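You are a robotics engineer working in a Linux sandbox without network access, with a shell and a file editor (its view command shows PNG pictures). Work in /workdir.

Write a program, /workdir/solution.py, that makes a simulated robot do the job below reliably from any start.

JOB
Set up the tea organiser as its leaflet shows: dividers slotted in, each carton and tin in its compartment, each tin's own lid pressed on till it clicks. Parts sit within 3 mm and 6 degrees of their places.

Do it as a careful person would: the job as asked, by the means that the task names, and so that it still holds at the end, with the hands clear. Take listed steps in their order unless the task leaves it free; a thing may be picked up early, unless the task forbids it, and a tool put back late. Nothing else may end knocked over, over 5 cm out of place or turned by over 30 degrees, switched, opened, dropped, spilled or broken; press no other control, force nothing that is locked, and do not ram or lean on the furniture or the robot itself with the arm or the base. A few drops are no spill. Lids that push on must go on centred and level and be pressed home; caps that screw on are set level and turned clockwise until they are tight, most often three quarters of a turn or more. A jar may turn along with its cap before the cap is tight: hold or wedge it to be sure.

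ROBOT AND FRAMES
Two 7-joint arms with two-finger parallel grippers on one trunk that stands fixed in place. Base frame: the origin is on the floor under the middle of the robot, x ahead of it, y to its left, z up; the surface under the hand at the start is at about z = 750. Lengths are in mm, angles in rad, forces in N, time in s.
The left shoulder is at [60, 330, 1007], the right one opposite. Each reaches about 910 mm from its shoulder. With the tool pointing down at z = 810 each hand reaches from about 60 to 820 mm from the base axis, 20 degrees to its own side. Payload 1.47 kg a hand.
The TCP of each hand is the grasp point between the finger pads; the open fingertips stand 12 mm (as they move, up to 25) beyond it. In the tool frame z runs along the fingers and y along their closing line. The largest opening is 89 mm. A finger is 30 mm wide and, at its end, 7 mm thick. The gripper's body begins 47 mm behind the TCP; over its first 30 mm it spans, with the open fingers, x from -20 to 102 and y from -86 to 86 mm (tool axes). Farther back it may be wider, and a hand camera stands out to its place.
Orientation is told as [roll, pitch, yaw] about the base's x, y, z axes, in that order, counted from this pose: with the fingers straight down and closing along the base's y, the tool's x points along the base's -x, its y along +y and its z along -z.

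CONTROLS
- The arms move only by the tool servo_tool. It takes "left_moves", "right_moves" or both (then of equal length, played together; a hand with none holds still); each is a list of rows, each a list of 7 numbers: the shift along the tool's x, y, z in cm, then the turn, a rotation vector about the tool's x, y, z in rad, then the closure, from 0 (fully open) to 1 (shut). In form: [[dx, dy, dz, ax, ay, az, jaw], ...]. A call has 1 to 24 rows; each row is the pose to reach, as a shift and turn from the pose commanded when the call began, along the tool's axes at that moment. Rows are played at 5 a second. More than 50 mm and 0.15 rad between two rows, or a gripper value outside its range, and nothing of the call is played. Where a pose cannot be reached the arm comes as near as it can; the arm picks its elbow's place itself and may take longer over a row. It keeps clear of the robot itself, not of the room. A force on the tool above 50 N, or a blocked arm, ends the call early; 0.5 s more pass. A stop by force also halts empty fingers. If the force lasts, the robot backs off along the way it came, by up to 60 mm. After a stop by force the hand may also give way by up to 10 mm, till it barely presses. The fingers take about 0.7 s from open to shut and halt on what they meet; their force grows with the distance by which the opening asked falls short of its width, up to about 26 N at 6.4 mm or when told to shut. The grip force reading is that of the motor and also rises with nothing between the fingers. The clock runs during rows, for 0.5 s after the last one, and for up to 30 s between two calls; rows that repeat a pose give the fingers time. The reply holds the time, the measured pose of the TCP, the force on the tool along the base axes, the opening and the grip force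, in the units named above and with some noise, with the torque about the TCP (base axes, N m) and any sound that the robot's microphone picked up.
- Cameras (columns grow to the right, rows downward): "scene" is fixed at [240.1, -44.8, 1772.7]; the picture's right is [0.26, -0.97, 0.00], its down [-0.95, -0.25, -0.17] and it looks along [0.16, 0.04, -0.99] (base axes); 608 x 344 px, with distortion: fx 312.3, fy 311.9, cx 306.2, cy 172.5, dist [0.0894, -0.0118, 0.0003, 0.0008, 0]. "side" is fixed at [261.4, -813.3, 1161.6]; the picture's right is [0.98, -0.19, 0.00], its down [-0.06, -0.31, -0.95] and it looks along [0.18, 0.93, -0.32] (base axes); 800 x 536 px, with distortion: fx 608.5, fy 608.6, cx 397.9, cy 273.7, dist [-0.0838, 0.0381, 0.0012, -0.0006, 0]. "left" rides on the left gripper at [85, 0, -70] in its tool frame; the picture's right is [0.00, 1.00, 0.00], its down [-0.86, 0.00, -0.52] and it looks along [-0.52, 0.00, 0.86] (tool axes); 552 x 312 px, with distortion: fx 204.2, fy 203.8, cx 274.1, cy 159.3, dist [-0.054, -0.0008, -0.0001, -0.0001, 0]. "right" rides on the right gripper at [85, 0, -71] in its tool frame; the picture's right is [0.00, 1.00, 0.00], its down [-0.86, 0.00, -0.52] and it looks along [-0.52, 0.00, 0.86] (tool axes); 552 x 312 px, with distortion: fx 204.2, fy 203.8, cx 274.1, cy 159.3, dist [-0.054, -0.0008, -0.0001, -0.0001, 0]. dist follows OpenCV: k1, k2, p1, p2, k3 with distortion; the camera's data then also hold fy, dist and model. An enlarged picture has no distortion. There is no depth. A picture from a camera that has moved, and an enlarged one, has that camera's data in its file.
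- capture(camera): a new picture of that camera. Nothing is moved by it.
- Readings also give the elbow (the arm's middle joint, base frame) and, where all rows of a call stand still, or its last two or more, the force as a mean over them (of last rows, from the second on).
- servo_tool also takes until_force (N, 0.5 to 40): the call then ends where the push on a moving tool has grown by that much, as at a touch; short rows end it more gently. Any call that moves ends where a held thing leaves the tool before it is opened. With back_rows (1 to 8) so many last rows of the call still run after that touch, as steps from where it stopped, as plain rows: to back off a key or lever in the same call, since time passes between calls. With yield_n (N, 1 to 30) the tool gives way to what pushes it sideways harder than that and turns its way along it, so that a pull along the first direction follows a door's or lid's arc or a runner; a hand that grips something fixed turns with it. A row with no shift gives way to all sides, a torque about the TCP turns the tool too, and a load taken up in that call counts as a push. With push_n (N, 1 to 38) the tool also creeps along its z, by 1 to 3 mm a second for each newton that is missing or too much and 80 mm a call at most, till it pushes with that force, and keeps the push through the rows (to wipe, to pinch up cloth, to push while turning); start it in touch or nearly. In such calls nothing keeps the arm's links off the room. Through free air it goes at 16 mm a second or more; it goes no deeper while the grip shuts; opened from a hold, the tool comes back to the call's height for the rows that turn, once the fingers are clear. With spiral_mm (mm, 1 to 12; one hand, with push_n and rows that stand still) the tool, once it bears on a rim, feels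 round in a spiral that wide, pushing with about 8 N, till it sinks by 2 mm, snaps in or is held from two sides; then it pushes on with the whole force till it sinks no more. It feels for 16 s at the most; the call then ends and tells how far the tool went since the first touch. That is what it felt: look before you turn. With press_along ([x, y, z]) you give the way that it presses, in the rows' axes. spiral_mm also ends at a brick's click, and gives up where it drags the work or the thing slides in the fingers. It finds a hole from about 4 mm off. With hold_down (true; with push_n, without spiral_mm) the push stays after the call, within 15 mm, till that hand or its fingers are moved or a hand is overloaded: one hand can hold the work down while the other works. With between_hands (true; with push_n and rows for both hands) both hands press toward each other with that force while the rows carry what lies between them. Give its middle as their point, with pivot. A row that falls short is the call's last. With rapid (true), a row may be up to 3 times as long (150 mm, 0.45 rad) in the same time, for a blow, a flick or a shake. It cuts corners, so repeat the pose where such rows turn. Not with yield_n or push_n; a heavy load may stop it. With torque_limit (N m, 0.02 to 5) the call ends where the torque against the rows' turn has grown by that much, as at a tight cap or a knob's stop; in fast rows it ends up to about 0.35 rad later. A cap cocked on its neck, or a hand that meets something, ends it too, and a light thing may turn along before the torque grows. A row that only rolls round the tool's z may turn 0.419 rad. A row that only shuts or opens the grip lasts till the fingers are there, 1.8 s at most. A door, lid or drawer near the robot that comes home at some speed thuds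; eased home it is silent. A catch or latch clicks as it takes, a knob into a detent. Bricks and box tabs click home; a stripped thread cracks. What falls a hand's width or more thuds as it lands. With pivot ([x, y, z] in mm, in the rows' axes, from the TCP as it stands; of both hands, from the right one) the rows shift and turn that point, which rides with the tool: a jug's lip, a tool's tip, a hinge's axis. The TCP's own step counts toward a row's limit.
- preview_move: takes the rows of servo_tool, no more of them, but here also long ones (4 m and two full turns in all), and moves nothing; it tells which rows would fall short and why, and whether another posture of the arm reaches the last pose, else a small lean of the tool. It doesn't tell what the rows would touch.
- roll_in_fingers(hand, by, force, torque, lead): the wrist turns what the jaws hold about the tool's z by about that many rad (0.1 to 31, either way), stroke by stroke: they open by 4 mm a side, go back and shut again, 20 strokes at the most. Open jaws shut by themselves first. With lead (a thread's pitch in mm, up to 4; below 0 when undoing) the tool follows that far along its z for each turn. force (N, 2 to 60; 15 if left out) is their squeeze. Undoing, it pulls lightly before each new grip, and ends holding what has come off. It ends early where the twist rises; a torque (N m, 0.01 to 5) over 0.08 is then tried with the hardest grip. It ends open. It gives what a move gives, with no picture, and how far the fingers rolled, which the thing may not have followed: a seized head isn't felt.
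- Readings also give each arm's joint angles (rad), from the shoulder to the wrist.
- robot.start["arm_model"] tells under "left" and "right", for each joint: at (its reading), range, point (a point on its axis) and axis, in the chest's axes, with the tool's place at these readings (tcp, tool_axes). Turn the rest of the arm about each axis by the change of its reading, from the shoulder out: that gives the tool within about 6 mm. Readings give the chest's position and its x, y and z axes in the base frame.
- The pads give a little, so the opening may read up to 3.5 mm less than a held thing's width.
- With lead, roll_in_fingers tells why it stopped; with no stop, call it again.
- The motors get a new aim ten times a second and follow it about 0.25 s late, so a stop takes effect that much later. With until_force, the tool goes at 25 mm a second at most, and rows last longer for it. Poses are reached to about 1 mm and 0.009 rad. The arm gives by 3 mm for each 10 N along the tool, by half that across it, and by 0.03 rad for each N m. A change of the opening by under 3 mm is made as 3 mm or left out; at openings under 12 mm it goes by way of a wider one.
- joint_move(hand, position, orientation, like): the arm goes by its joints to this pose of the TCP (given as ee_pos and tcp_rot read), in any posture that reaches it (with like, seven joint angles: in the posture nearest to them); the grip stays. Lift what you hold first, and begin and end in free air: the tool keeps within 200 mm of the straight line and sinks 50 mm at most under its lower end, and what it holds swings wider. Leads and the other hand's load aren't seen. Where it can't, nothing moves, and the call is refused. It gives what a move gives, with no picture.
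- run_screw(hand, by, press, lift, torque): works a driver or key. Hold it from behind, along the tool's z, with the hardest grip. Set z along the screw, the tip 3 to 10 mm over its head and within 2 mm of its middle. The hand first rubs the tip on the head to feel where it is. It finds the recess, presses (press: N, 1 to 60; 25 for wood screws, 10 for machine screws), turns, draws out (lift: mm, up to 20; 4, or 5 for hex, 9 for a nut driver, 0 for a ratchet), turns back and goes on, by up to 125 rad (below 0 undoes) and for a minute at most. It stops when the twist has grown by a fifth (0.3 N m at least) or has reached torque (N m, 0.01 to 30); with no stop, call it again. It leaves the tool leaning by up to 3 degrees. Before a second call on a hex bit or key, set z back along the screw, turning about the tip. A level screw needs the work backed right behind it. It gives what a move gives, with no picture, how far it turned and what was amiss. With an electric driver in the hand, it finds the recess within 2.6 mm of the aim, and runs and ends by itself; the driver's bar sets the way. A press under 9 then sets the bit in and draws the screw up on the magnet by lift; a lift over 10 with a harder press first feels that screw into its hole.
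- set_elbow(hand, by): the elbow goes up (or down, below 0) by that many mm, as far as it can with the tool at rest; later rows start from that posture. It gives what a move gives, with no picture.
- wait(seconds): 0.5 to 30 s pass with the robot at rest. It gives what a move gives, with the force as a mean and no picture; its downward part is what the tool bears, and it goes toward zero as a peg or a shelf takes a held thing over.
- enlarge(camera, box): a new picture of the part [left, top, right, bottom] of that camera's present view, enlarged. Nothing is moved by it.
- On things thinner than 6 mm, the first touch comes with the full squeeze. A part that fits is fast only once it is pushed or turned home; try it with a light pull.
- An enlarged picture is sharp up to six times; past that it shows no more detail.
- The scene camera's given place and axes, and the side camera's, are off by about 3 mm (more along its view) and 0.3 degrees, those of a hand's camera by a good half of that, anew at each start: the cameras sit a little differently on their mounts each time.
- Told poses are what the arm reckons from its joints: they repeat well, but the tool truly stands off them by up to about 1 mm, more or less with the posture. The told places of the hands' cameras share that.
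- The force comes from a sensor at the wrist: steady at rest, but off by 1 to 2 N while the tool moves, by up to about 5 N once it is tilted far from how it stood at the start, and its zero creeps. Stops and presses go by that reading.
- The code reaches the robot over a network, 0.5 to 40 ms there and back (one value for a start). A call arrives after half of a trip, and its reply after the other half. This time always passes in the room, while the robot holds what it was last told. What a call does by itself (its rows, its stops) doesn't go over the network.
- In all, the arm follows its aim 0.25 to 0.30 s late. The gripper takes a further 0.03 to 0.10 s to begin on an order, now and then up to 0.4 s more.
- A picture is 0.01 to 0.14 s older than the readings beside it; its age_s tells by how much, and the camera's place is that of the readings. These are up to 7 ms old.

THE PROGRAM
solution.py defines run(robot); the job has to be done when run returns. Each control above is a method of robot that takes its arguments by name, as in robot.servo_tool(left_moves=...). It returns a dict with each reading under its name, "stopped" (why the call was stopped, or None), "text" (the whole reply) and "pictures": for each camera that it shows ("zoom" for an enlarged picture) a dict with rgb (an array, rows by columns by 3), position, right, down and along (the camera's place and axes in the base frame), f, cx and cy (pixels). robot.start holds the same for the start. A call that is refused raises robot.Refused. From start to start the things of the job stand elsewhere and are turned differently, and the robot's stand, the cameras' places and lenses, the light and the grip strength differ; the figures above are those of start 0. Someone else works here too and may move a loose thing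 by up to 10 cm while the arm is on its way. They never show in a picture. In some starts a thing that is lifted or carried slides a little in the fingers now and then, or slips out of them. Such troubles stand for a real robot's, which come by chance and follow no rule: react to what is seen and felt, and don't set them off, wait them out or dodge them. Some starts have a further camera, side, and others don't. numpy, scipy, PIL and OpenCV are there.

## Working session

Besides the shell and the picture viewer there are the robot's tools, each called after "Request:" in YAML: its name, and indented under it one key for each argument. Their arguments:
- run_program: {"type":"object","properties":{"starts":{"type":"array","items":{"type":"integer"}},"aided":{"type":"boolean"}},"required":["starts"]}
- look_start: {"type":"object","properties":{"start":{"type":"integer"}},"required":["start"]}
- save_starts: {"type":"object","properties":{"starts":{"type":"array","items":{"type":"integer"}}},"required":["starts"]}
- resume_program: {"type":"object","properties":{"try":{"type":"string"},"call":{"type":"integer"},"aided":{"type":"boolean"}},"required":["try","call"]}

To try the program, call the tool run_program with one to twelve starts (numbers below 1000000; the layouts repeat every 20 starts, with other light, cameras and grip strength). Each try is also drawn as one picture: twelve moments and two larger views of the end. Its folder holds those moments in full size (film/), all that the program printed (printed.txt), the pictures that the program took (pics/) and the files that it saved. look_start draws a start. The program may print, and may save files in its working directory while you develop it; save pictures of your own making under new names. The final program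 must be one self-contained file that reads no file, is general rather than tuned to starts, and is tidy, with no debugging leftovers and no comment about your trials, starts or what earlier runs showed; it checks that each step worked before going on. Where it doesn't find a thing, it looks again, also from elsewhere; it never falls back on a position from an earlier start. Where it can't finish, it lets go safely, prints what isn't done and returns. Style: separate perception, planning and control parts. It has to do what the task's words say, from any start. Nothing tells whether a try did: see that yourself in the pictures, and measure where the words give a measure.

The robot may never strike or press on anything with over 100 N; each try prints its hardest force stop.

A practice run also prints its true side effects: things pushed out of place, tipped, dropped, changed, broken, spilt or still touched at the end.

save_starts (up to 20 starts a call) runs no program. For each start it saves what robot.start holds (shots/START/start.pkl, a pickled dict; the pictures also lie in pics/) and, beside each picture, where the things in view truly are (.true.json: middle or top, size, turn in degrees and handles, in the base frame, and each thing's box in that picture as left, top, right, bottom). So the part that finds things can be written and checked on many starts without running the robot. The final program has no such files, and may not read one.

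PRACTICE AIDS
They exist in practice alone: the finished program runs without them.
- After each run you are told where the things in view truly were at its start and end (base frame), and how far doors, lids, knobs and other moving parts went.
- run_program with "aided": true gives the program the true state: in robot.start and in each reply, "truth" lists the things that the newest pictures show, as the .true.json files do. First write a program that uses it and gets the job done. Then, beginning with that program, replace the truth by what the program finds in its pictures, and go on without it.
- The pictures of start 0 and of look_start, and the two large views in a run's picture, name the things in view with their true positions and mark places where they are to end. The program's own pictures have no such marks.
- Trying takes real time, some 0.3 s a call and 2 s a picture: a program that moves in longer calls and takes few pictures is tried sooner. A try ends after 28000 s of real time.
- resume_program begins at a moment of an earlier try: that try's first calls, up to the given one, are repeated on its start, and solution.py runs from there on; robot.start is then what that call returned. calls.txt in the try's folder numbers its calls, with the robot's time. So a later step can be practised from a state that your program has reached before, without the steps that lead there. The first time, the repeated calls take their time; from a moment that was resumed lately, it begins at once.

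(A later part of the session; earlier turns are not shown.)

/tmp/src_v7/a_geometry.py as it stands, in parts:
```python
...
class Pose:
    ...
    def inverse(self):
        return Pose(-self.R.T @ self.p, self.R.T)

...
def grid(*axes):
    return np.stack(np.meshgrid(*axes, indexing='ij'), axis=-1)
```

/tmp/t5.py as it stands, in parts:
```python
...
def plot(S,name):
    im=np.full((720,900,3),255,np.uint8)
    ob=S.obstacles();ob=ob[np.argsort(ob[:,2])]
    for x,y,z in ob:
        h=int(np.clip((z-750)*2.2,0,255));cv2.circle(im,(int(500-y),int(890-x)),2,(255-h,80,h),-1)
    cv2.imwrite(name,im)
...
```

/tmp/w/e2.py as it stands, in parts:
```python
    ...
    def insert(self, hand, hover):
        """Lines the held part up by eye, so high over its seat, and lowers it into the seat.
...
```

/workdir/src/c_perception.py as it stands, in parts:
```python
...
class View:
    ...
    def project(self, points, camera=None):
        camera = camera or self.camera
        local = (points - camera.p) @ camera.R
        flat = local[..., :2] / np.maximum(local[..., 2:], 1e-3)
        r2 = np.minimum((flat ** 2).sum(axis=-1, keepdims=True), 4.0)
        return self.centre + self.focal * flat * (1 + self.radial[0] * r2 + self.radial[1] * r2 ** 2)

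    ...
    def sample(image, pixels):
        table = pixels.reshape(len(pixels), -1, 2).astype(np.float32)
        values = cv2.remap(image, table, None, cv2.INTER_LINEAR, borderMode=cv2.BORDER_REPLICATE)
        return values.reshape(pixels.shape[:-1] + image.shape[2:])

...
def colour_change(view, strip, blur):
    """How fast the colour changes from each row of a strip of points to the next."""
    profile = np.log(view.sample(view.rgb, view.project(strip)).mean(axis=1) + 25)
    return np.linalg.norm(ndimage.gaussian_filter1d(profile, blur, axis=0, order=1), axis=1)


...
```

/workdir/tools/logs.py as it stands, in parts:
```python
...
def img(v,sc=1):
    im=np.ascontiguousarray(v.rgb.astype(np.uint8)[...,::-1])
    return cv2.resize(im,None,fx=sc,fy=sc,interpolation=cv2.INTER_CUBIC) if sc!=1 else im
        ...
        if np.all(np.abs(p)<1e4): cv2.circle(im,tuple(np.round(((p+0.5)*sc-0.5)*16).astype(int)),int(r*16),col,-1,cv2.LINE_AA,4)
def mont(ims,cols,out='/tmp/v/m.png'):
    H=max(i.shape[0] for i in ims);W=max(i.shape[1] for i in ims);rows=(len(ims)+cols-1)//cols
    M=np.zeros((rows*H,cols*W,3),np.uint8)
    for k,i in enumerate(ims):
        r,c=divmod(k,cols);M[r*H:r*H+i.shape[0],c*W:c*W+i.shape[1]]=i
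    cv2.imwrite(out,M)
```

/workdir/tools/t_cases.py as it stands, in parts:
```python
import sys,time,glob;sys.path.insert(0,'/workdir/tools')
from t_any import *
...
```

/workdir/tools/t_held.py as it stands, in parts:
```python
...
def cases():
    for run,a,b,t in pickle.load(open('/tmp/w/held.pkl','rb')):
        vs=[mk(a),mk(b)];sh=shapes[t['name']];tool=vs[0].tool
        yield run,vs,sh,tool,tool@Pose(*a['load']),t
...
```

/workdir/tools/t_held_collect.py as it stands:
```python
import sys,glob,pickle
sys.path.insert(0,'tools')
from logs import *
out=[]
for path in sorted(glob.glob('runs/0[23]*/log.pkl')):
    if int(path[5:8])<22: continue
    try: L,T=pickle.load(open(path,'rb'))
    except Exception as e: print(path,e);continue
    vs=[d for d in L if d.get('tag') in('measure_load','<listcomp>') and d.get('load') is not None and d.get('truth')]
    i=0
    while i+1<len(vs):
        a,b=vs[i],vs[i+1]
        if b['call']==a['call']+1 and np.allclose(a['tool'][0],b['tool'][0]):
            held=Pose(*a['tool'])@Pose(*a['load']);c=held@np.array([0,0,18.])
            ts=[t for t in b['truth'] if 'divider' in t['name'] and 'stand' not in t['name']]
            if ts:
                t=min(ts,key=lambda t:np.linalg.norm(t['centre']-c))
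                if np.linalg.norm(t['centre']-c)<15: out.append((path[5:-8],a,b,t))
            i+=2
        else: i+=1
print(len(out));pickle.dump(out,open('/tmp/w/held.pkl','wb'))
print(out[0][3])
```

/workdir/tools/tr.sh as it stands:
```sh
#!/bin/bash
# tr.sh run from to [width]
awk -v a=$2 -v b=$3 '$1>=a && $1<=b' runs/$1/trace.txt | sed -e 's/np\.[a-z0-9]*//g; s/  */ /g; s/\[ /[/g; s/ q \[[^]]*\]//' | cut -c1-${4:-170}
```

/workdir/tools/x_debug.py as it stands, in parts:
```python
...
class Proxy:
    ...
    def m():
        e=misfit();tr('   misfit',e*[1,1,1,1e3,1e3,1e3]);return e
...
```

Request:
run_program:
  starts: [42,43,39,12]
  aided: true

```text
start 42: the program ran to its end; ended at 666 s after 431 calls; force stops 0; side effects: none; picture: runs/034_start42/film.png
truly, at the start (base frame, mm): tea organiser middle [526.0, 31.0, 771.0], turned -96.0 degrees; long divider middle [410.0, 5.0, 772.0], turned -92.0 degrees; short divider middle [340.0, 7.0, 772.0], turned -92.0 degrees; short divider middle [375.0, 6.0, 772.0], turned -92.0 degrees; red tea tin middle [480.0, -159.0, 783.0], turned 94.0 degrees; green tea tin middle [369.0, -147.0, 783.0], turned -56.0 degrees; blue tea tin middle [638.0, -185.0, 783.0], turned -25.0 degrees; sugar carton middle [702.0, 191.0, 794.0], turned -129.0 degrees; stirrer carton middle [622.0, 204.0, 806.0], turned 85.0 degrees; sweetener carton middle [390.0, 187.0, 784.0], turned 144.0 degrees; red tin lid middle [694.0, -41.0, 755.0], turned -60.0 degrees; green tin lid middle [410.0, -247.0, 755.0], turned -6.0 degrees; blue tin lid middle [679.0, 80.0, 755.0], turned -143.0 degrees; pizza square middle [645.0, -356.0, 769.0], turned -86.0 degrees; pizza square middle [645.0, -434.0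, 769.0], turned -93.0 degrees; pizza square middle [725.0, -356.0, 769.0], turned -95.0 degrees
truly, at the end (base frame, mm): tea organiser middle [527.0, 31.0, 771.0], turned -96.0 degrees; long divider middle [527.0, 31.0, 774.0], turned -96.0 degrees; short divider middle [524.0, -1.0, 774.0], turned -6.0 degrees; short divider middle [530.0, 63.0, 774.0], turned -6.0 degrees; red tea tin middle [502.0, 99.0, 789.0], turned -98.0 degrees; green tea tin middle [495.0, 34.0, 789.0], turned -97.0 degrees; blue tea tin middle [487.0, -30.0, 789.0], turned -96.0 degrees; sugar carton middle [566.0, 92.0, 800.0], turned 174.0 degrees; stirrer carton middle [559.0, 27.0, 812.0], turned 84.0 degrees; sweetener carton middle [553.0, -38.0, 790.0], turned 174.0 degrees; red tin lid middle [502.0, 99.0, 819.0], turned 1.0 degrees; green tin lid middle [495.0, 34.0, 819.0], turned 18.0 degrees; blue tin lid middle [487.0, -30.0, 819.0], turned -166.0 degrees; small paper cup middle [388.0, 460.0, 780.0], turned -43.0 degrees; large paper cup middle [393.0, 340.0, 796.0], turned -43.0 degrees; large paper cup middle [393.0, 595.0, 783.0], turned 47.0 degrees
GRADE n 12 worst 1.1 mm 2 deg

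calls 430 setbacks 0 real 347

start 43: the program ran to its end; ended at 761 s after 460 calls; force stops 0; side effects: none; picture: runs/034_start43/film.png
truly, at the start (base frame, mm): tea organiser middle [451.0, 6.0, 771.0], turned -89.0 degrees; long divider middle [333.0, 0.0, 772.0], turned -86.0 degrees; short divider middle [263.0, -5.0, 772.0], turned -86.0 degrees; short divider middle [298.0, -3.0, 772.0], turned -86.0 degrees; red tea tin middle [360.0, -234.0, 783.0], turned -143.0 degrees; green tea tin middle [262.0, -174.0, 783.0], turned -96.0 degrees; blue tea tin middle [456.0, -212.0, 783.0], turned 134.0 degrees; sugar carton middle [459.0, 225.0, 794.0], turned -96.0 degrees; stirrer carton middle [586.0, 187.0, 806.0], turned -79.0 degrees; sweetener carton middle [310.0, 191.0, 784.0], turned 6.0 degrees; red tin lid middle [546.0, -263.0, 755.0], turned 92.0 degrees; green tin lid middle [607.0, -115.0, 755.0], turned -42.0 degrees; blue tin lid middle [599.0, 101.0, 755.0], turned 156.0 degrees; medium paper cup middle [453.0, 315.0, 789.0], turned -70.0 degrees; small paper cup middle [560.0, 290.0, 780.0], turned 98.0 degrees; large paper cup middle [293.0, 340.0, 796.0], turned -43.0 degrees
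truly, at the end (base frame, mm): tea organiser middle [451.0, 7.0, 771.0], turned -89.0 degrees; long divider middle [452.0, 7.0, 774.0], turned -89.0 degrees; short divider middle [452.0, -25.0, 774.0], turned -179.0 degrees; short divider middle [451.0, 39.0, 774.0], turned 1.0 degrees; red tea tin middle [419.0, 72.0, 789.0], turned -88.0 degrees; green tea tin middle [419.0, 8.0, 789.0], turned -89.0 degrees; blue tea tin middle [419.0, -58.0, 789.0], turned -90.0 degrees; sugar carton middle [483.0, 71.0, 800.0], turned -89.0 degrees; stirrer carton middle [485.0, 6.0, 812.0], turned -89.0 degrees; sweetener carton middle [484.0, -58.0, 790.0], turned 0.0 degrees; red tin lid middle [419.0, 72.0, 819.0], turned 129.0 degrees; green tin lid middle [419.0, 8.0, 819.0], turned -19.0 degrees; blue tin lid middle [419.0, -58.0, 819.0], turned 134.0 degrees; medium paper cup middle [413.0, 410.0, 789.0], turned -43.0 degrees; small paper cup middle [288.0, 460.0, 780.0], turned -43.0 degrees; large paper cup middle [293.0, 340.0, 796.0], turned -43.0 degrees
GRADE n 12 worst 2.2 mm 1 deg
266 t419 green tin it slipped out of the fingers
calls 459 setbacks 1 real 383

start 39: the program ran to its end; ended at 674 s after 430 calls; force stops 0; side effects: none; picture: runs/034_start39/film.png
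truly, at the start (base frame, mm): tea organiser middle [566.0, -97.0, 771.0], turned -91.0 degrees; long divider middle [430.0, -141.0, 772.0], turned -81.0 degrees; short divider middle [361.0, -152.0, 772.0], turned -81.0 degrees; short divider middle [395.0, -147.0, 772.0], turned -81.0 degrees; red tea tin middle [515.0, -300.0, 783.0], turned -85.0 degrees; green tea tin middle [434.0, -319.0, 783.0], turned 169.0 degrees; blue tea tin middle [599.0, -282.0, 783.0], turned -109.0 degrees; sugar carton middle [427.0, 12.0, 794.0], turned 78.0 degrees; stirrer carton middle [473.0, 99.0, 806.0], turned 176.0 degrees; sweetener carton middle [356.0, 94.0, 784.0], turned -65.0 degrees; red tin lid middle [697.0, -13.0, 755.0], turned 17.0 degrees; green tin lid middle [684.0, -267.0, 755.0], turned 151.0 degrees; blue tin lid middle [693.0, -139.0, 755.0], turned -52.0 degrees; large paper cup middle [393.0, 240.0, 796.0], turned -43.0 degrees; divider stand middle [395.0, -147.0, 757.0], turned -81.0 degrees; medium paper cup middle [553.0, 215.0, 789.0], turned -70.0 degrees
truly, at the end (base frame, mm): tea organiser middle [566.0, -97.0, 771.0], turned -91.0 degrees; long divider middle [566.0, -97.0, 774.0], turned -91.0 degrees; short divider middle [566.0, -129.0, 774.0], turned 179.0 degrees; short divider middle [567.0, -64.0, 774.0], turned -1.0 degrees; red tea tin middle [535.0, -32.0, 789.0], turned -92.0 degrees; green tea tin middle [533.0, -97.0, 789.0], turned -90.0 degrees; blue tea tin middle [533.0, -162.0, 789.0], turned -90.0 degrees; sugar carton middle [600.0, -34.0, 800.0], turned 89.0 degrees; stirrer carton middle [599.0, -98.0, 812.0], turned 179.0 degrees; sweetener carton middle [597.0, -162.0, 790.0], turned -90.0 degrees; red tin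 lid middle [535.0, -32.0, 819.0], turned 159.0 degrees; green tin lid middle [533.0, -97.0, 819.0], turned 172.0 degrees; blue tin lid middle [533.0, -162.0, 819.0], turned -8.0 degrees; large paper cup middle [393.0, 495.0, 783.0], turned 47.0 degrees; small paper cup middle [388.0, 360.0, 780.0], turned -43.0 degrees; large paper cup middle [393.0, 240.0, 796.0], turned -43.0 degrees
GRADE n 12 worst 1.5 mm 1 deg

calls 429 setbacks 0 real 347

start 12: the program ran to its end; ended at 787 s after 521 calls; force stops 0; side effects: none; picture: runs/034_start12/film.png
truly, at the start (base frame, mm): tea organiser middle [439.0, -66.0, 771.0], turned 91.0 degrees; long divider middle [317.0, -30.0, 772.0], turned -97.0 degrees; short divider middle [247.0, -22.0, 772.0], turned -97.0 degrees; short divider middle [282.0, -26.0, 772.0], turned -97.0 degrees; red tea tin middle [317.0, -297.0, 783.0], turned 66.0 degrees; green tea tin middle [314.0, -187.0, 783.0], turned -52.0 degrees; blue tea tin middle [430.0, -251.0, 783.0], turned -102.0 degrees; sugar carton middle [584.0, 101.0, 794.0], turned -119.0 degrees; stirrer carton middle [497.0, 141.0, 806.0], turned -74.0 degrees; sweetener carton middle [373.0, 151.0, 784.0], turned -135.0 degrees; red tin lid middle [585.0, -131.0, 755.0], turned -95.0 degrees; green tin lid middle [558.0, -223.0, 755.0], turned 63.0 degrees; blue tin lid middle [600.0, 15.0, 755.0], turned -11.0 degrees; large paper cup middle [293.0, 290.0, 796.0], turned -43.0 degrees; medium paper cup middle [453.0, 265.0, 789.0], turned -70.0 degrees; divider stand middle [282.0, -26.0, 757.0], turned -97.0 degrees
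truly, at the end (base frame, mm): tea organiser middle [441.0, -65.0, 771.0], turned 91.0 degrees; long divider middle [441.0, -65.0, 774.0], turned -89.0 degrees; short divider middle [440.0, -33.0, 774.0], turned -179.0 degrees; short divider middle [441.0, -97.0, 774.0], turned -179.0 degrees; red tea tin middle [472.0, -130.0, 789.0], turned 92.0 degrees; green tea tin middle [473.0, -64.0, 789.0], turned 92.0 degrees; blue tea tin middle [472.0, 0.0, 789.0], turned 92.0 degrees; sugar carton middle [408.0, -131.0, 800.0], turned -179.0 degrees; stirrer carton middle [409.0, -66.0, 812.0], turned -89.0 degrees; sweetener carton middle [407.0, -1.0, 790.0], turned -179.0 degrees; red tin lid middle [472.0, -130.0, 819.0], turned -88.0 degrees; green tin lid middle [473.0, -64.0, 819.0], turned 85.0 degrees; blue tin lid middle [472.0, 0.0, 819.0], turned -18.0 degrees; small paper cup middle [288.0, 410.0, 780.0], turned -43.0 degrees; medium paper cup middle [413.0, 360.0, 789.0], turned -43.0 degrees; large paper cup middle [293.0, 545.0, 783.0], turned 47.0 degrees
OFF red tea tin [-0.5  2.6  0. ] 1.0
OFF red tin lid [-0.5  2.6  0. ] 9.36246660660124e-15
GRADE n 12 worst 2.7 mm 1 deg
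319 t448 green tin it slipped out of the fingers
388 t566 blue tin it slipped out of the fingers
calls 520 setbacks 2 real 393
```

```bash
cd /workdir && grep -h "LOAD.*divider\|lift_free\|press_div" runs/034_*/trace.txt | sed -e 's/  */ /g' | awk '/LOAD/ && $(NF-1)>=1 || /press/ || /False/' | cut -c1-150; grep -n "red tin\|red lid\|sight organiser" runs/034_start12/trace.txt | sed -e 's/  */ /g' | awk -F: '{print $2}' | awk '$1>340' | cut -c1-130 | grep -v "watch\|reach_for" | tail -60
```

```text
156 t0 LOAD right short divider change [ 0.1 0. -0. -0. -0. -0. ] err [-0.8 -0.3 3.6] tilt 4 0.1
178 t0 LOAD right short divider change [-0.4 -0. -0. -0. -0. 0. ] err [-1.2 -0.1 3.1] tilt 5 0.2
183 t0 LOAD right short divider change [ 0.8 0. 0. 0. -0. -0. ] err [-0.5 0.1 2.5] tilt 5 0.2
230 t307 press_divider right right short divider(439.4 -32.7 756.0|0.8 t0.0) -> None
115 t0 LOAD left short divider change [ 0.5 1. -2.1 0. -1.8 0.1] err [ 0.1 -0.5 -0.9] tilt 2 1.9
158 t229 press_divider left left short divider(530.2 63.4 756.0|173.8 t0.0) -> None
343 t0 sight organiser(440.5 -64.9 750.0|90.5 t0.0) -> True
346 t0 sight organiser(440.4 -65.0 750.0|90.5 t0.0) -> True
351 t0 plan_move red tin(316.9 -297.7 750.0|1.0 t0.0) -> plan R w52 gap 5.0 grip(0.0 0.0 72.3|52.5 t180.0) dir[ 0. 0. -1.]
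353 t0 sight red tin(317.0 -297.5 750.0|0.9 t0.0) -> True
353 t0 read_tin right red tin(317.0 -297.5 750.0|64.5 t0.0) -> None
353 t0 bring_home red tin(317.0 -297.5 750.0|64.5 t0.0) -> None
353 t0 plan_move red tin(317.0 -297.5 750.0|64.5 t0.0) -> plan R w52 gap 5.0 grip(0.0 0.0 72.3|52.5 t180.0) dir[ 0. 0. -1.]
355 t0 sight red tin(316.9 -297.6 750.0|64.3 t0.0) -> True
358 t0 sight red tin(317.0 -297.1 750.0|64.3 t0.0) -> True
360 t524 take right red tinNone -> None
363 t0 LOAD red tin change [-1.5 0.3 -0.1 0.3 0.4 -0. ] err [-0.1 0.3 -0.4] tilt 0 0.3
364 t0 sight organiser(441.0 -64.9 750.0|90.4 t0.0) -> True
366 t0 LOAD red tin change [-0.2 -0.2 0.7 0.1 -0.6 -0. ] err [ 0.7 -0.6 0. ] tilt 0 0.6
367 t0 sight organiser(440.7 -65.6 750.0|90.4 t0.0) -> True
369 t0 sight organiser(440.7 -65.3 750.0|90.4 t0.0) -> True
372 t543 move_to_seat right red tin(473.7 -130.0 756.0|90.4 t0.0) -> None
374 t0 sight red tin(473.2 -129.7 756.0|90.3 t0.0) -> True
374 t0 bring_home red tin(473.2 -129.7 756.0|90.3 t0.0) -> None
397 t0 sight organiser(440.5 -65.0 750.0|90.6 t0.0) -> True
413 t0 sight organiser(440.5 -65.2 750.0|90.4 t0.0) -> True
416 t0 sight organiser(440.4 -65.2 750.0|90.4 t0.0) -> True
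418 t0 sight organiser(440.3 -65.3 750.0|90.4 t0.0) -> True
430 t0 sight organiser(440.7 -64.9 750.0|90.5 t0.0) -> True
430 t0 sight red tin(473.0 -129.4 756.0|90.2 t0.0) -> True
460 t0 plan_move red lid(585.3 -131.3 750.0|-0.0 t0.0) -> plan R w55 gap 5.0 grip(0.0 0.0 24.7|127.5 t180.0) dir[ 0. 0. -1.]
462 t0 sight red lid(585.3 -130.9 750.0|-0.1 t0.0) -> True
465 t0 sight red lid(585.6 -131.0 750.0|-0.2 t0.0) -> True
467 t701 take right red lidNone -> None
469 t0 LOAD red lid change [-1.2 -0.3 -0.9 0. 0. -0. ] err [ 0. -0.3 0. ] tilt 0 0.2
470 t0 sight red tin(473.2 -130.0 756.0|90.1 t0.0) -> True
471 t0 sight red tin(473.0 -130.0 756.0|90.0 t0.0) -> True
473 t0 sight red tin(473.2 -129.8 756.0|89.9 t0.0) -> True
475 t0 sight red tin(473.3 -129.7 756.0|89.8 t0.0) -> True
477 t0 sight red tin(473.3 -129.7 756.0|89.7 t0.0) -> True
481 t720 move_to_seat right red lid(473.3 -129.7 815.0|7.2 t0.0) -> None
485 t725 point_at right red lid(473.3 -129.7 815.0|7.2 t0.0) -> 850.76
486 t727 press_lid right red lid(473.3 -129.7 815.0|7.2 t0.0) -> None
488 t0 sight red lid(472.3 -129.9 815.0|7.3 t0.0) -> True
488 t0 bring_home red lid(472.3 -129.9 815.0|7.3 t0.0) -> None
519 t0 sight organiser(441.0 -65.0 750.0|90.4 t0.0) -> True
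519 t0 sight red lid(472.4 -129.9 815.0|6.6 t0.0) -> True
```

```bash
cd /workdir && tools/tr.sh 034_start12 138 232 230 | grep -v "misfit\|sight\| j [lr]" | cut -c1-200 | head -90
```

```text
138 t208 s r 3 [244.5, -42.7, 825.6] [0.002, -0.003, -1.7] w 13.9 F [-0.1, -0.1, -0.3] [0.02, -0.01, -0.01] 
139 t210 s r 1 {'until_force': 4.0} [244.7, -42.9, 796.6] [0.002, -0.005, -1.7] w 13.9 F [-0.1, -0.1, -0.1] [0.02, 0.0, 0.0] 
140 t211 s r 2 [244.6, -42.7, 796.8] [0.002, 0.0, -1.7] w 4.7 F [-0.3, 0.0, -0.2] [0.03, -0.01, 0.01] 
141 t212 wait [0.0, 0.3, -0.4] [-0.05, -0.02, 0.01] [-0.1, 0.0, -0.2] [0.02, 0.0, -0.01]
142 t213 wait [-0.1, 0.2, -0.2] [-0.03, -0.02, 0.0] [-0.1, 0.0, -0.3] [0.02, -0.02, -0.01]
143 t214 wait [0.0, 0.1, -0.2] [-0.02, -0.02, 0.0] [-0.1, 0.1, -0.2] [0.01, 0.0, -0.01]
144 t215 s r 2 [244.6, -42.9, 804.9] [0.002, 0.0, -1.7] w 4.7 F [-0.2, 0.0, 0.2] [-0.01, 0.0, -0.01] 
145 t216 wait [-0.1, 0.1, -0.2] [-0.03, -0.03, 0.01] [-0.2, 0.4, 0.4] [-0.03, 0.0, -0.01]
146 t217 wait [-0.1, 0.0, -0.2] [-0.01, -0.03, 0.0] [-0.1, 0.5, 0.4] [-0.01, 0.01, -0.02]
147 t218 wait [-0.1, 0.1, -0.2] [-0.03, -0.03, 0.0] [-0.1, 0.4, 0.6] [-0.03, 0.0, -0.01]
147 t218 lift_free right -> True
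147 t218 take right right short dividerNone -> None
148 t223 s r 24 [354.1, -37.0, 855.1] [-0.003, -0.002, -2.625] w 4.7 F [-0.4, -0.1, -0.4] [0.03, -0.05, -0.03] 
149 t226 s r 11 [417.6, -34.0, 854.2] [0.002, -0.003, -3.124] w 4.7 F [0.1, 0.3, -0.3] [-0.04, 0.02, -0.02] 
151 t0 locate_held -> fit(435.7 -34.0 806.6|1.0 t4.4) s0.81 n36
151 t0 LOAD right short divider change [-3.6 0.1 -5. 0. 4.5 -0.1] err [-0.9 0.1 3.6] tilt 0 4.4
153 t228 s r 3 [417.7, -33.1, 854.5] [0.0, 0.077, -3.127] w 4.7 F [-0.3, 0.0, -0.5] [0.0, -0.04, -0.02] 
154 t229 s r 1 {'until_force': 4.0} [417.4, -33.4, 840.6] [0.0, 0.075, -3.128] w 4.7 F [-0.1, -0.3, -0.2] [0.06, 0.0, 0.0] 
156 t0 locate_held -> fit(439.2 -33.3 794.6|0.7 t0.1) s1.00 n36
156 t0 LOAD right short divider change [0.1 0. -0. -0. -0. -0. ] err [-0.8 -0.3 3.6] tilt 4 0.1
156 t0 bring_over right -> None
158 t230 wait [-0.1, 0.1, -0.5] [-0.03, -0.02, 0.01] [0.0, -0.4, -0.3] [0.07, 0.02, -0.01]
159 t231 wait [-0.1, 0.1, -0.4] [-0.02, -0.02, 0.01] [-0.1, -0.3, -0.2] [0.06, 0.02, 0.0]
160 t232 wait [-0.1, 0.2, -0.6] [-0.03, -0.02, 0.01] [0.0, -0.3, -0.3] [0.06, 0.02, 0.0]
161 t234 s r 24 {'until_force': 4.0} [417.8, -32.6, 835.8] [0.0, 0.079, -3.128] w 4.7 F [-0.3, -0.7, 1.1] [0.03, -0.1, -0.05] stopped in row 7 (right hand): the force on the tool changed by as much as
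162 t235 wait [-0.1, 0.2, -0.6] [-0.04, -0.02, 0.01] [-0.3, 0.1, 0.3] [0.06, -0.05, 0.02]
163 t236 wait [-0.1, 0.2, -0.5] [-0.04, -0.02, 0.01] [-0.5, 0.1, 0.3] [0.06, -0.06, 0.0]
164 t237 wait [-0.2, 0.2, -0.4] [-0.03, -0.03, 0.0] [-0.3, 0.0, 0.3] [0.06, -0.04, 0.0]
165 t238 s r 24 {'until_force': 4.0} [417.9, -33.4, 835.4] [0.0, 0.077, -3.131] w 4.7 F [-0.4, -0.1, 0.6] [-0.02, -0.07, -0.04] stopped in row 3 (right hand): the force on the tool changed by as much 
166 t239 wait [-0.1, 0.2, -0.5] [-0.04, -0.01, 0.01] [0.0, 0.0, 0.0] [-0.01, -0.03, -0.02]
167 t240 wait [0.0, 0.2, -0.5] [-0.04, -0.01, 0.01] [0.0, 0.0, 0.1] [0.0, -0.01, -0.03]
168 t241 wait [-0.1, 0.2, -0.4] [-0.04, -0.02, 0.01] [-0.2, 0.2, 0.0] [-0.03, -0.03, -0.02]
169 t242 wait [0.1, 0.3, -0.5] [-0.05, 0.0, 0.01] [-0.1, 0.2, 0.0] [-0.02, -0.02, -0.02]
170 t243 wait [-0.1, 0.2, -0.4] [-0.04, -0.02, 0.01] [-0.1, 0.2, 0.0] [-0.02, -0.02, -0.02]
171 t244 wait [0.0, 0.3, -0.5] [-0.05, -0.01, 0.01] [-0.2, 0.1, 0.0] [-0.01, -0.03, -0.02]
172 t245 s r 2 [417.2, -33.9, 843.4] [0.0, 0.075, -3.129] w 4.7 F [0.1, -0.1, -0.2] [0.02, 0.03, -0.01] 
173 t246 wait [0.0, 0.2, -0.4] [-0.04, -0.02, 0.01] [0.1, 0.0, -0.3] [0.01, 0.02, -0.01]
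174 t247 wait [0.0, 0.1, -0.5] [-0.02, -0.01, 0.01] [0.1, -0.1, -0.1] [0.02, 0.03, -0.01]
175 t248 wait [0.1, 0.0, -0.5] [-0.02, 0.0, 0.01] [0.0, -0.1, -0.1] [0.02, 0.01, -0.01]
175 t248 lift_free right -> True
175 t248 put right SETBACK it does not go in
176 t250 s r 4 [416.5, -33.2, 858.2] [0.003, 0.07, -3.121] w 4.7 F [-0.1, -0.2, -0.7] [0.03, 0.0, -0.01] 
178 t0 locate_held -> fit(437.7 -33.1 812.1|1.1 t0.2) s0.83 n36
178 t0 LOAD right short divider change [-0.4 -0. -0. -0. -0. 0. ] err [-1.2 -0.1 3.1] tilt 5 0.2
180 t251 s r 3 [418.6, -33.4, 858.3] [0.003, 0.07, -3.121] w 4.7 F [0.2, 0.2, -0.6] [-0.01, 0.03, -0.01] 
181 t253 s r 2 {'until_force': 4.0} [418.4, -33.1, 840.6] [0.003, 0.07, -3.121] w 4.7 F [0.0, 0.2, -0.2] [-0.04, 0.0, -0.02] 
183 t0 locate_held -> fit(440.4 -33.0 794.5|1.1 t0.2) s0.97 n36
183 t0 LOAD right short divider change [0.8 0. 0. 0. -0. -0. ] err [-0.5 0.1 2.5] tilt 5 0.2
183 t0 bring_over right -> None
185 t254 s r 3 [417.3, -32.5, 841.1] [0.001, 0.072, -3.129] w 4.7 F [0.0, 0.0, -0.4] [0.01, 0.02, -0.01] 
187 t255 wait [-0.2, 0.1, -0.5] [-0.02, -0.04, 0.01] [0.0, -0.1, -0.5] [-0.01, 0.02, 0.0]
188 t256 wait [-0.1, 0.1, -0.5] [-0.02, -0.03, 0.01] [0.1, -0.1, -0.4] [-0.01, 0.02, -0.01]
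189 t257 wait [0.0, 0.0, -0.5] [-0.01, -0.01, 0.01] [0.0, -0.1, -0.4] [0.0, 0.0, -0.01]
190 t259 s r 24 {'until_force': 4.0} [417.9, -32.0, 835.2] [0.002, 0.075, -3.129] w 4.7 F [-0.6, -0.4, 1.4] [0.05, -0.07, -0.01] stopped in row 8 (right hand): the force on the tool changed by as much
191 t260 wait [-0.2, 0.1, -0.5] [-0.02, -0.04, 0.01] [0.2, -0.2, 0.4] [0.07, -0.04, 0.0]
192 t261 wait [-0.2, 0.0, -0.4] [-0.01, -0.04, 0.01] [0.1, -0.3, 0.4] [0.05, -0.03, 0.0]
193 t262 wait [-0.2, 0.0, -0.5] [-0.01, -0.05, 0.01] [0.0, -0.3, 0.4] [0.04, -0.03, -0.01]
194 t264 s r 24 {'until_force': 4.0} [417.4, -32.3, 835.0] [0.002, 0.077, -3.133] w 4.7 F [-0.2, -0.1, 0.8] [-0.01, -0.08, -0.02] stopped in row 4 (right hand): the force on the tool changed by as muc
195 t265 wait [-0.2, 0.0, -0.6] [-0.01, -0.05, 0.01] [-0.3, 0.1, -0.3] [0.01, -0.02, 0.0]
196 t266 wait [-0.1, 0.0, -0.5] [-0.01, -0.03, 0.01] [-0.4, -0.1, -0.3] [0.01, -0.02, -0.01]
197 t267 wait [-0.2, 0.0, -0.5] [-0.01, -0.04, 0.01] [-0.4, 0.0, -0.4] [0.0, -0.01, -0.02]
198 t269 s r 24 {'until_force': 4.0} [417.0, -33.2, 824.8] [0.002, 0.068, -3.124] w 4.7 F [-0.3, 0.3, -1.4] [-0.01, 0.0, 0.02] stopped in row 10 (right hand): the force on the tool changed by as much 
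199 t270 wait [-0.1, 0.1, -0.4] [-0.02, -0.03, 0.01] [-0.6, -0.3, -1.7] [-0.02, 0.04, 0.0]
200 t271 wait [-0.1, 0.1, -0.5] [-0.02, -0.03, 0.02] [-0.5, -0.2, -1.4] [-0.02, 0.07, -0.01]
201 t272 wait [-0.3, 0.1, -0.4] [-0.02, -0.05, 0.02] [-0.3, 0.5, -2.2] [-0.05, 0.11, -0.03]
202 t273 s r 18 {'until_force': 4.0} [417.1, -32.8, 824.5] [0.002, 0.072, -3.124] w 4.7 F [0.5, 0.7, -0.8] [-0.05, 0.13, -0.01] stopped in row 4 (right hand): the force on the tool changed by as much 
203 t274 wait [-0.2, 0.0, -0.5] [0.0, -0.04, 0.01] [0.4, 0.6, -0.3] [-0.04, 0.16, 0.0]
204 t275 wait [-0.2, 0.0, -0.4] [-0.01, -0.03, 0.02] [0.4, 0.6, -0.1] [-0.03, 0.17, 0.0]
205 t276 wait [0.0, 0.0, -0.4] [0.0, -0.01, 0.01] [0.3, 0.5, -0.3] [-0.03, 0.15, 0.0]
206 t277 s r 2 [417.6, -33.1, 825.3] [0.0, 0.053, -3.133] w 4.7 F [0.4, -0.2, -0.3] [0.01, 0.03, -0.01] 
207 t279 s r 18 {'until_force': 4.0} [417.7, -32.4, 821.6] [0.0, 0.051, -3.131] w 4.7 F [0.2, 0.3, -1.2] [-0.01, 0.02, 0.01] stopped in row 5 (right hand): the force on the tool changed by as much as 
208 t280 wait [-0.2, 0.0, -0.3] [0.0, -0.04, 0.02] [-0.2, -0.2, -0.9] [-0.03, 0.06, 0.01]
209 t281 wait [0.0, 0.0, -0.2] [-0.01, -0.01, 0.01] [-0.1, -0.4, -0.9] [-0.04, 0.09, 0.01]
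210 t282 wait [-0.1, 0.1, -0.3] [-0.02, -0.02, 0.01] [-0.1, -0.4, -0.8] [-0.03, 0.09, 0.0]
211 t283 s r 16 {'until_force': 4.0} [417.9, -32.2, 821.1] [0.0, 0.053, -3.131] w 4.7 F [0.6, 0.4, -0.7] [0.0, 0.08, 0.01] stopped in row 4 (right hand): the force on the tool changed by as much as wa
212 t284 wait [-0.1, 0.0, -0.2] [-0.01, -0.02, 0.02] [0.6, 0.2, -0.4] [0.0, 0.09, 0.01]
213 t285 wait [0.0, -0.1, -0.2] [0.0, -0.01, 0.01] [0.6, 0.2, -0.3] [-0.01, 0.08, 0.0]
214 t286 wait [0.0, 0.0, -0.2] [0.0, -0.01, 0.01] [0.7, 0.1, -0.3] [0.0, 0.11, -0.01]
215 t287 s r 2 [418.3, -32.6, 822.3] [-0.001, 0.03, -3.131] w 4.7 F [-0.1, -0.2, -0.3] [0.01, -0.01, -0.03] 
216 t289 s r 16 {'until_force': 4.0} [418.2, -32.5, 813.8] [0.0, 0.028, -3.131] w 4.7 F [0.4, 0.1, -1.9] [0.02, 0.1, 0.0] stopped in row 8 (right hand): the force on the tool changed by as much as was
217 t290 wait [-0.1, -0.1, -0.1] [0.01, -0.02, 0.01] [-0.2, -0.1, -1.4] [-0.03, 0.14, -0.02]
218 t291 wait [-0.1, -0.1, -0.1] [0.02, -0.04, 0.01] [-0.1, -0.2, -1.3] [-0.01, 0.13, -0.03]
219 t292 wait [0.0, -0.1, -0.1] [0.01, -0.02, 0.01] [-0.2, -0.1, -1.0] [-0.02, 0.11, -0.02]
220 t293 s r 2 [418.8, -32.5, 814.9] [0.002, 0.017, -3.131] w 4.7 F [0.7, -0.1, -0.3] [0.01, 0.1, -0.02] 
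221 t295 s r 11 {'until_force': 4.0} [419.1, -32.8, 807.7] [0.002, 0.016, -3.131] w 4.7 F [0.0, 0.2, 0.2] [-0.03, 0.07, -0.02] stopped in row 8 (right hand): the force on the tool changed by as much a
222 t296 wait [-0.3, -0.1, 0.0] [0.01, -0.05, 0.01] [0.0, 0.2, 0.2] [-0.03, 0.07, -0.02]
223 t297 wait [-0.2, -0.1, 0.0] [0.02, -0.04, 0.02] [0.1, 0.3, 0.2] [-0.04, 0.08, -0.02]
224 t298 wait [-0.3, -0.2, 0.1] [0.03, -0.05, 0.01] [0.1, 0.2, 0.2] [-0.03, 0.07, -0.02]
224 t298 put right -> 5.66
225 t300 s r 2 [419.3, -32.8, 807.7] [0.0, 0.007, -3.131] w 13.9 F [0.1, 0.2, 0.0] [-0.03, 0.02, -0.01] 
```

```bash
cd /workdir && python3 tools/t_held_collect.py && cat > /tmp/w/h4.py <<'EOF'
import sys
sys.path.insert(0,'/workdir/tools')
from t_held import *
import matplotlib;matplotlib.use('Agg');import matplotlib.pyplot as plt
want=[('034_start12',151),('034_start12',156),('023_start18',92),('028_start23',125),('032_start38',91),('033_start42',118),('028_start31',57),('033_start42',95)]
fig,ax=plt.subplots(4,4,figsize=(18,11));k=0
for run,vs,sh,tool,guess,t in cases():
    if (run,vs[1].call) in want:
        v=vs[1];side=np.sign((guess.inverse()@v.camera.p)[0]);L=sh.size[0];ys=np.arange(-6,6,0.025)
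        strip=guess@grid(side*(L/2-np.arange(7,22,0.15)),ys,[36.])[:,:,0].transpose(1,0,2)
        prof=v.sample(v.rgb,v.project(strip)).mean(axis=1)
        a=ax.flat[2*k];a.imshow(v.rgb.astype(np.uint8)[:,176:376]);a.set_title('%s %d tilt %d'%(run,v.call,t['tilt']))
        a=ax.flat[2*k+1]
        for c,col in enumerate('rgb'): a.plot(ys,prof[:,c],col)
        a.plot(ys,colour_change(v,strip,3)*1500,'k');a.grid();k+=1
plt.tight_layout();plt.savefig('/tmp/v/m.png',dpi=85)
EOF
python3 /tmp/w/h4.py
```

```text
352
{'name': 'long divider', 'centre': [565.0, 50.0, 901.0], 'size': [196.0, 5.0, 36.0], 'yaw': -89.0, 'tilt': 0, 'foot_top_z': [883.0, 919.0]}Traceback (most recent call last):
  File "/tmp/w/h4.py", line 4, in <module>
    import matplotlib;matplotlib.use('Agg');import matplotlib.pyplot as plt
    ^^^^^^^^^^^^^^^^^
ModuleNotFoundError: No module named 'matplotlib'
```

View /tmp/v/m.png

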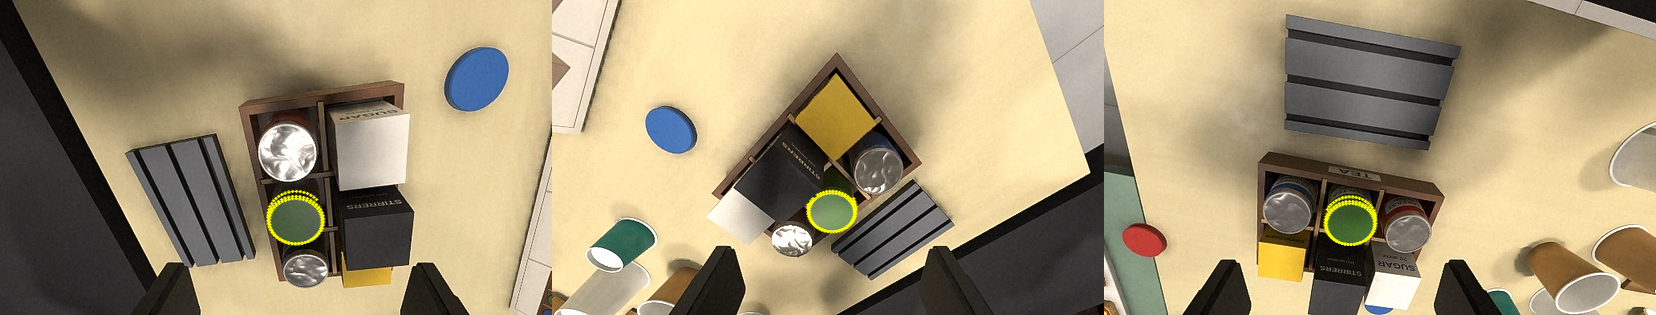

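```bash
cd /workdir && cat > /tmp/w/h4.py <<'EOF'
import sys
sys.path.insert(0,'/workdir/tools')
from t_held import *
want=[('034_start12',151),('034_start12',156),('023_start18',92),('028_start23',125),('033_start42',118),('033_start42',95)]
ims=[]
for run,vs,sh,tool,guess,t in cases():
    if (run,vs[1].call) in want:
        v=vs[1];side=np.sign((guess.inverse()@v.camera.p)[0]);L=sh.size[0];ys=np.arange(-6,6,0.025)
        strip=guess@grid(side*(L/2-np.arange(7,22,0.15)),ys,[36.])[:,:,0].transpose(1,0,2)
        prof=v.sample(v.rgb,v.project(strip)).mean(axis=1)
        im=img(v)[:,176:376].copy();cv2.putText(im,'%s %d t%d'%(run,v.call,t['tilt']),(2,12),0,0.4,(0,0,255))
        P=np.full((315,480,3),255,np.uint8)
        for x in range(0,480,40): cv2.line(P,(x,0),(x,315),(220,220,220))
        for y,col in [(prof[:,0],(0,0,255)),(prof[:,1],(0,160,0)),(prof[:,2],(255,0,0)),(colour_change(v,strip,3)*1500,(0,0,0))]:
            cv2.polylines(P,[np.c_[np.arange(480),300-y].astype(np.int32)],False,col)
        ims.append(np.hstack([im,P]));print(run,v.call,t,guess.p,tool.p)
mont(ims,2)
EOF
python3 /tmp/w/h4.py
```

```text
023_start18 92 {'name': 'short divider', 'centre': [478.0, -11.0, 831.0], 'size': [131.0, 5.0, 36.0], 'yaw': -172.0, 'tilt': 0, 'foot_top_z': [813.0, 849.0]} [476.842 -13.315 811.901] [454.2 -15.9 855. ]
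028_start23 125 {'name': 'short divider', 'centre': [450.0, 39.0, 830.0], 'size': [131.0, 5.0, 36.0], 'yaw': 1.0, 'tilt': 2, 'foot_top_z': [812.0, 849.0]} [450.039  38.653 811.617] [427.5  38.3 854.1]
033_start42 95 {'name': 'short divider', 'centre': [530.0, 64.0, 830.0], 'size': [131.0, 5.0, 36.0], 'yaw': -7.0, 'tilt': 0, 'foot_top_z': [812.0, 848.0]} [529.732  63.341 812.102] [508.5  66.5 855.3]
033_start42 118 {'name': 'short divider', 'centre': [522.0, 0.0, 827.0], 'size': [131.0, 5.0, 36.0], 'yaw': -7.0, 'tilt': 3, 'foot_top_z': [806.0, 849.0]} [522.789  -0.642 812.244] [501.    2.  855.7]
034_start12 151 {'name': 'short divider', 'centre': [438.0, -34.0, 821.0], 'size': [131.0, 5.0, 36.0], 'yaw': -179.0, 'tilt': 0, 'foot_top_z': [803.0, 840.0]} [439.326 -33.954 811.643] [417.6 -34.  854.2]
034_start12 156 {'name': 'short divider', 'centre': [440.0, -33.0, 809.0], 'size': [131.0, 5.0, 36.0], 'yaw': -179.0, 'tilt': 4, 'foot_top_z': [787.0, 832.0]} [439.139 -33.3   794.587] [417.4 -33.4 840.6]
```

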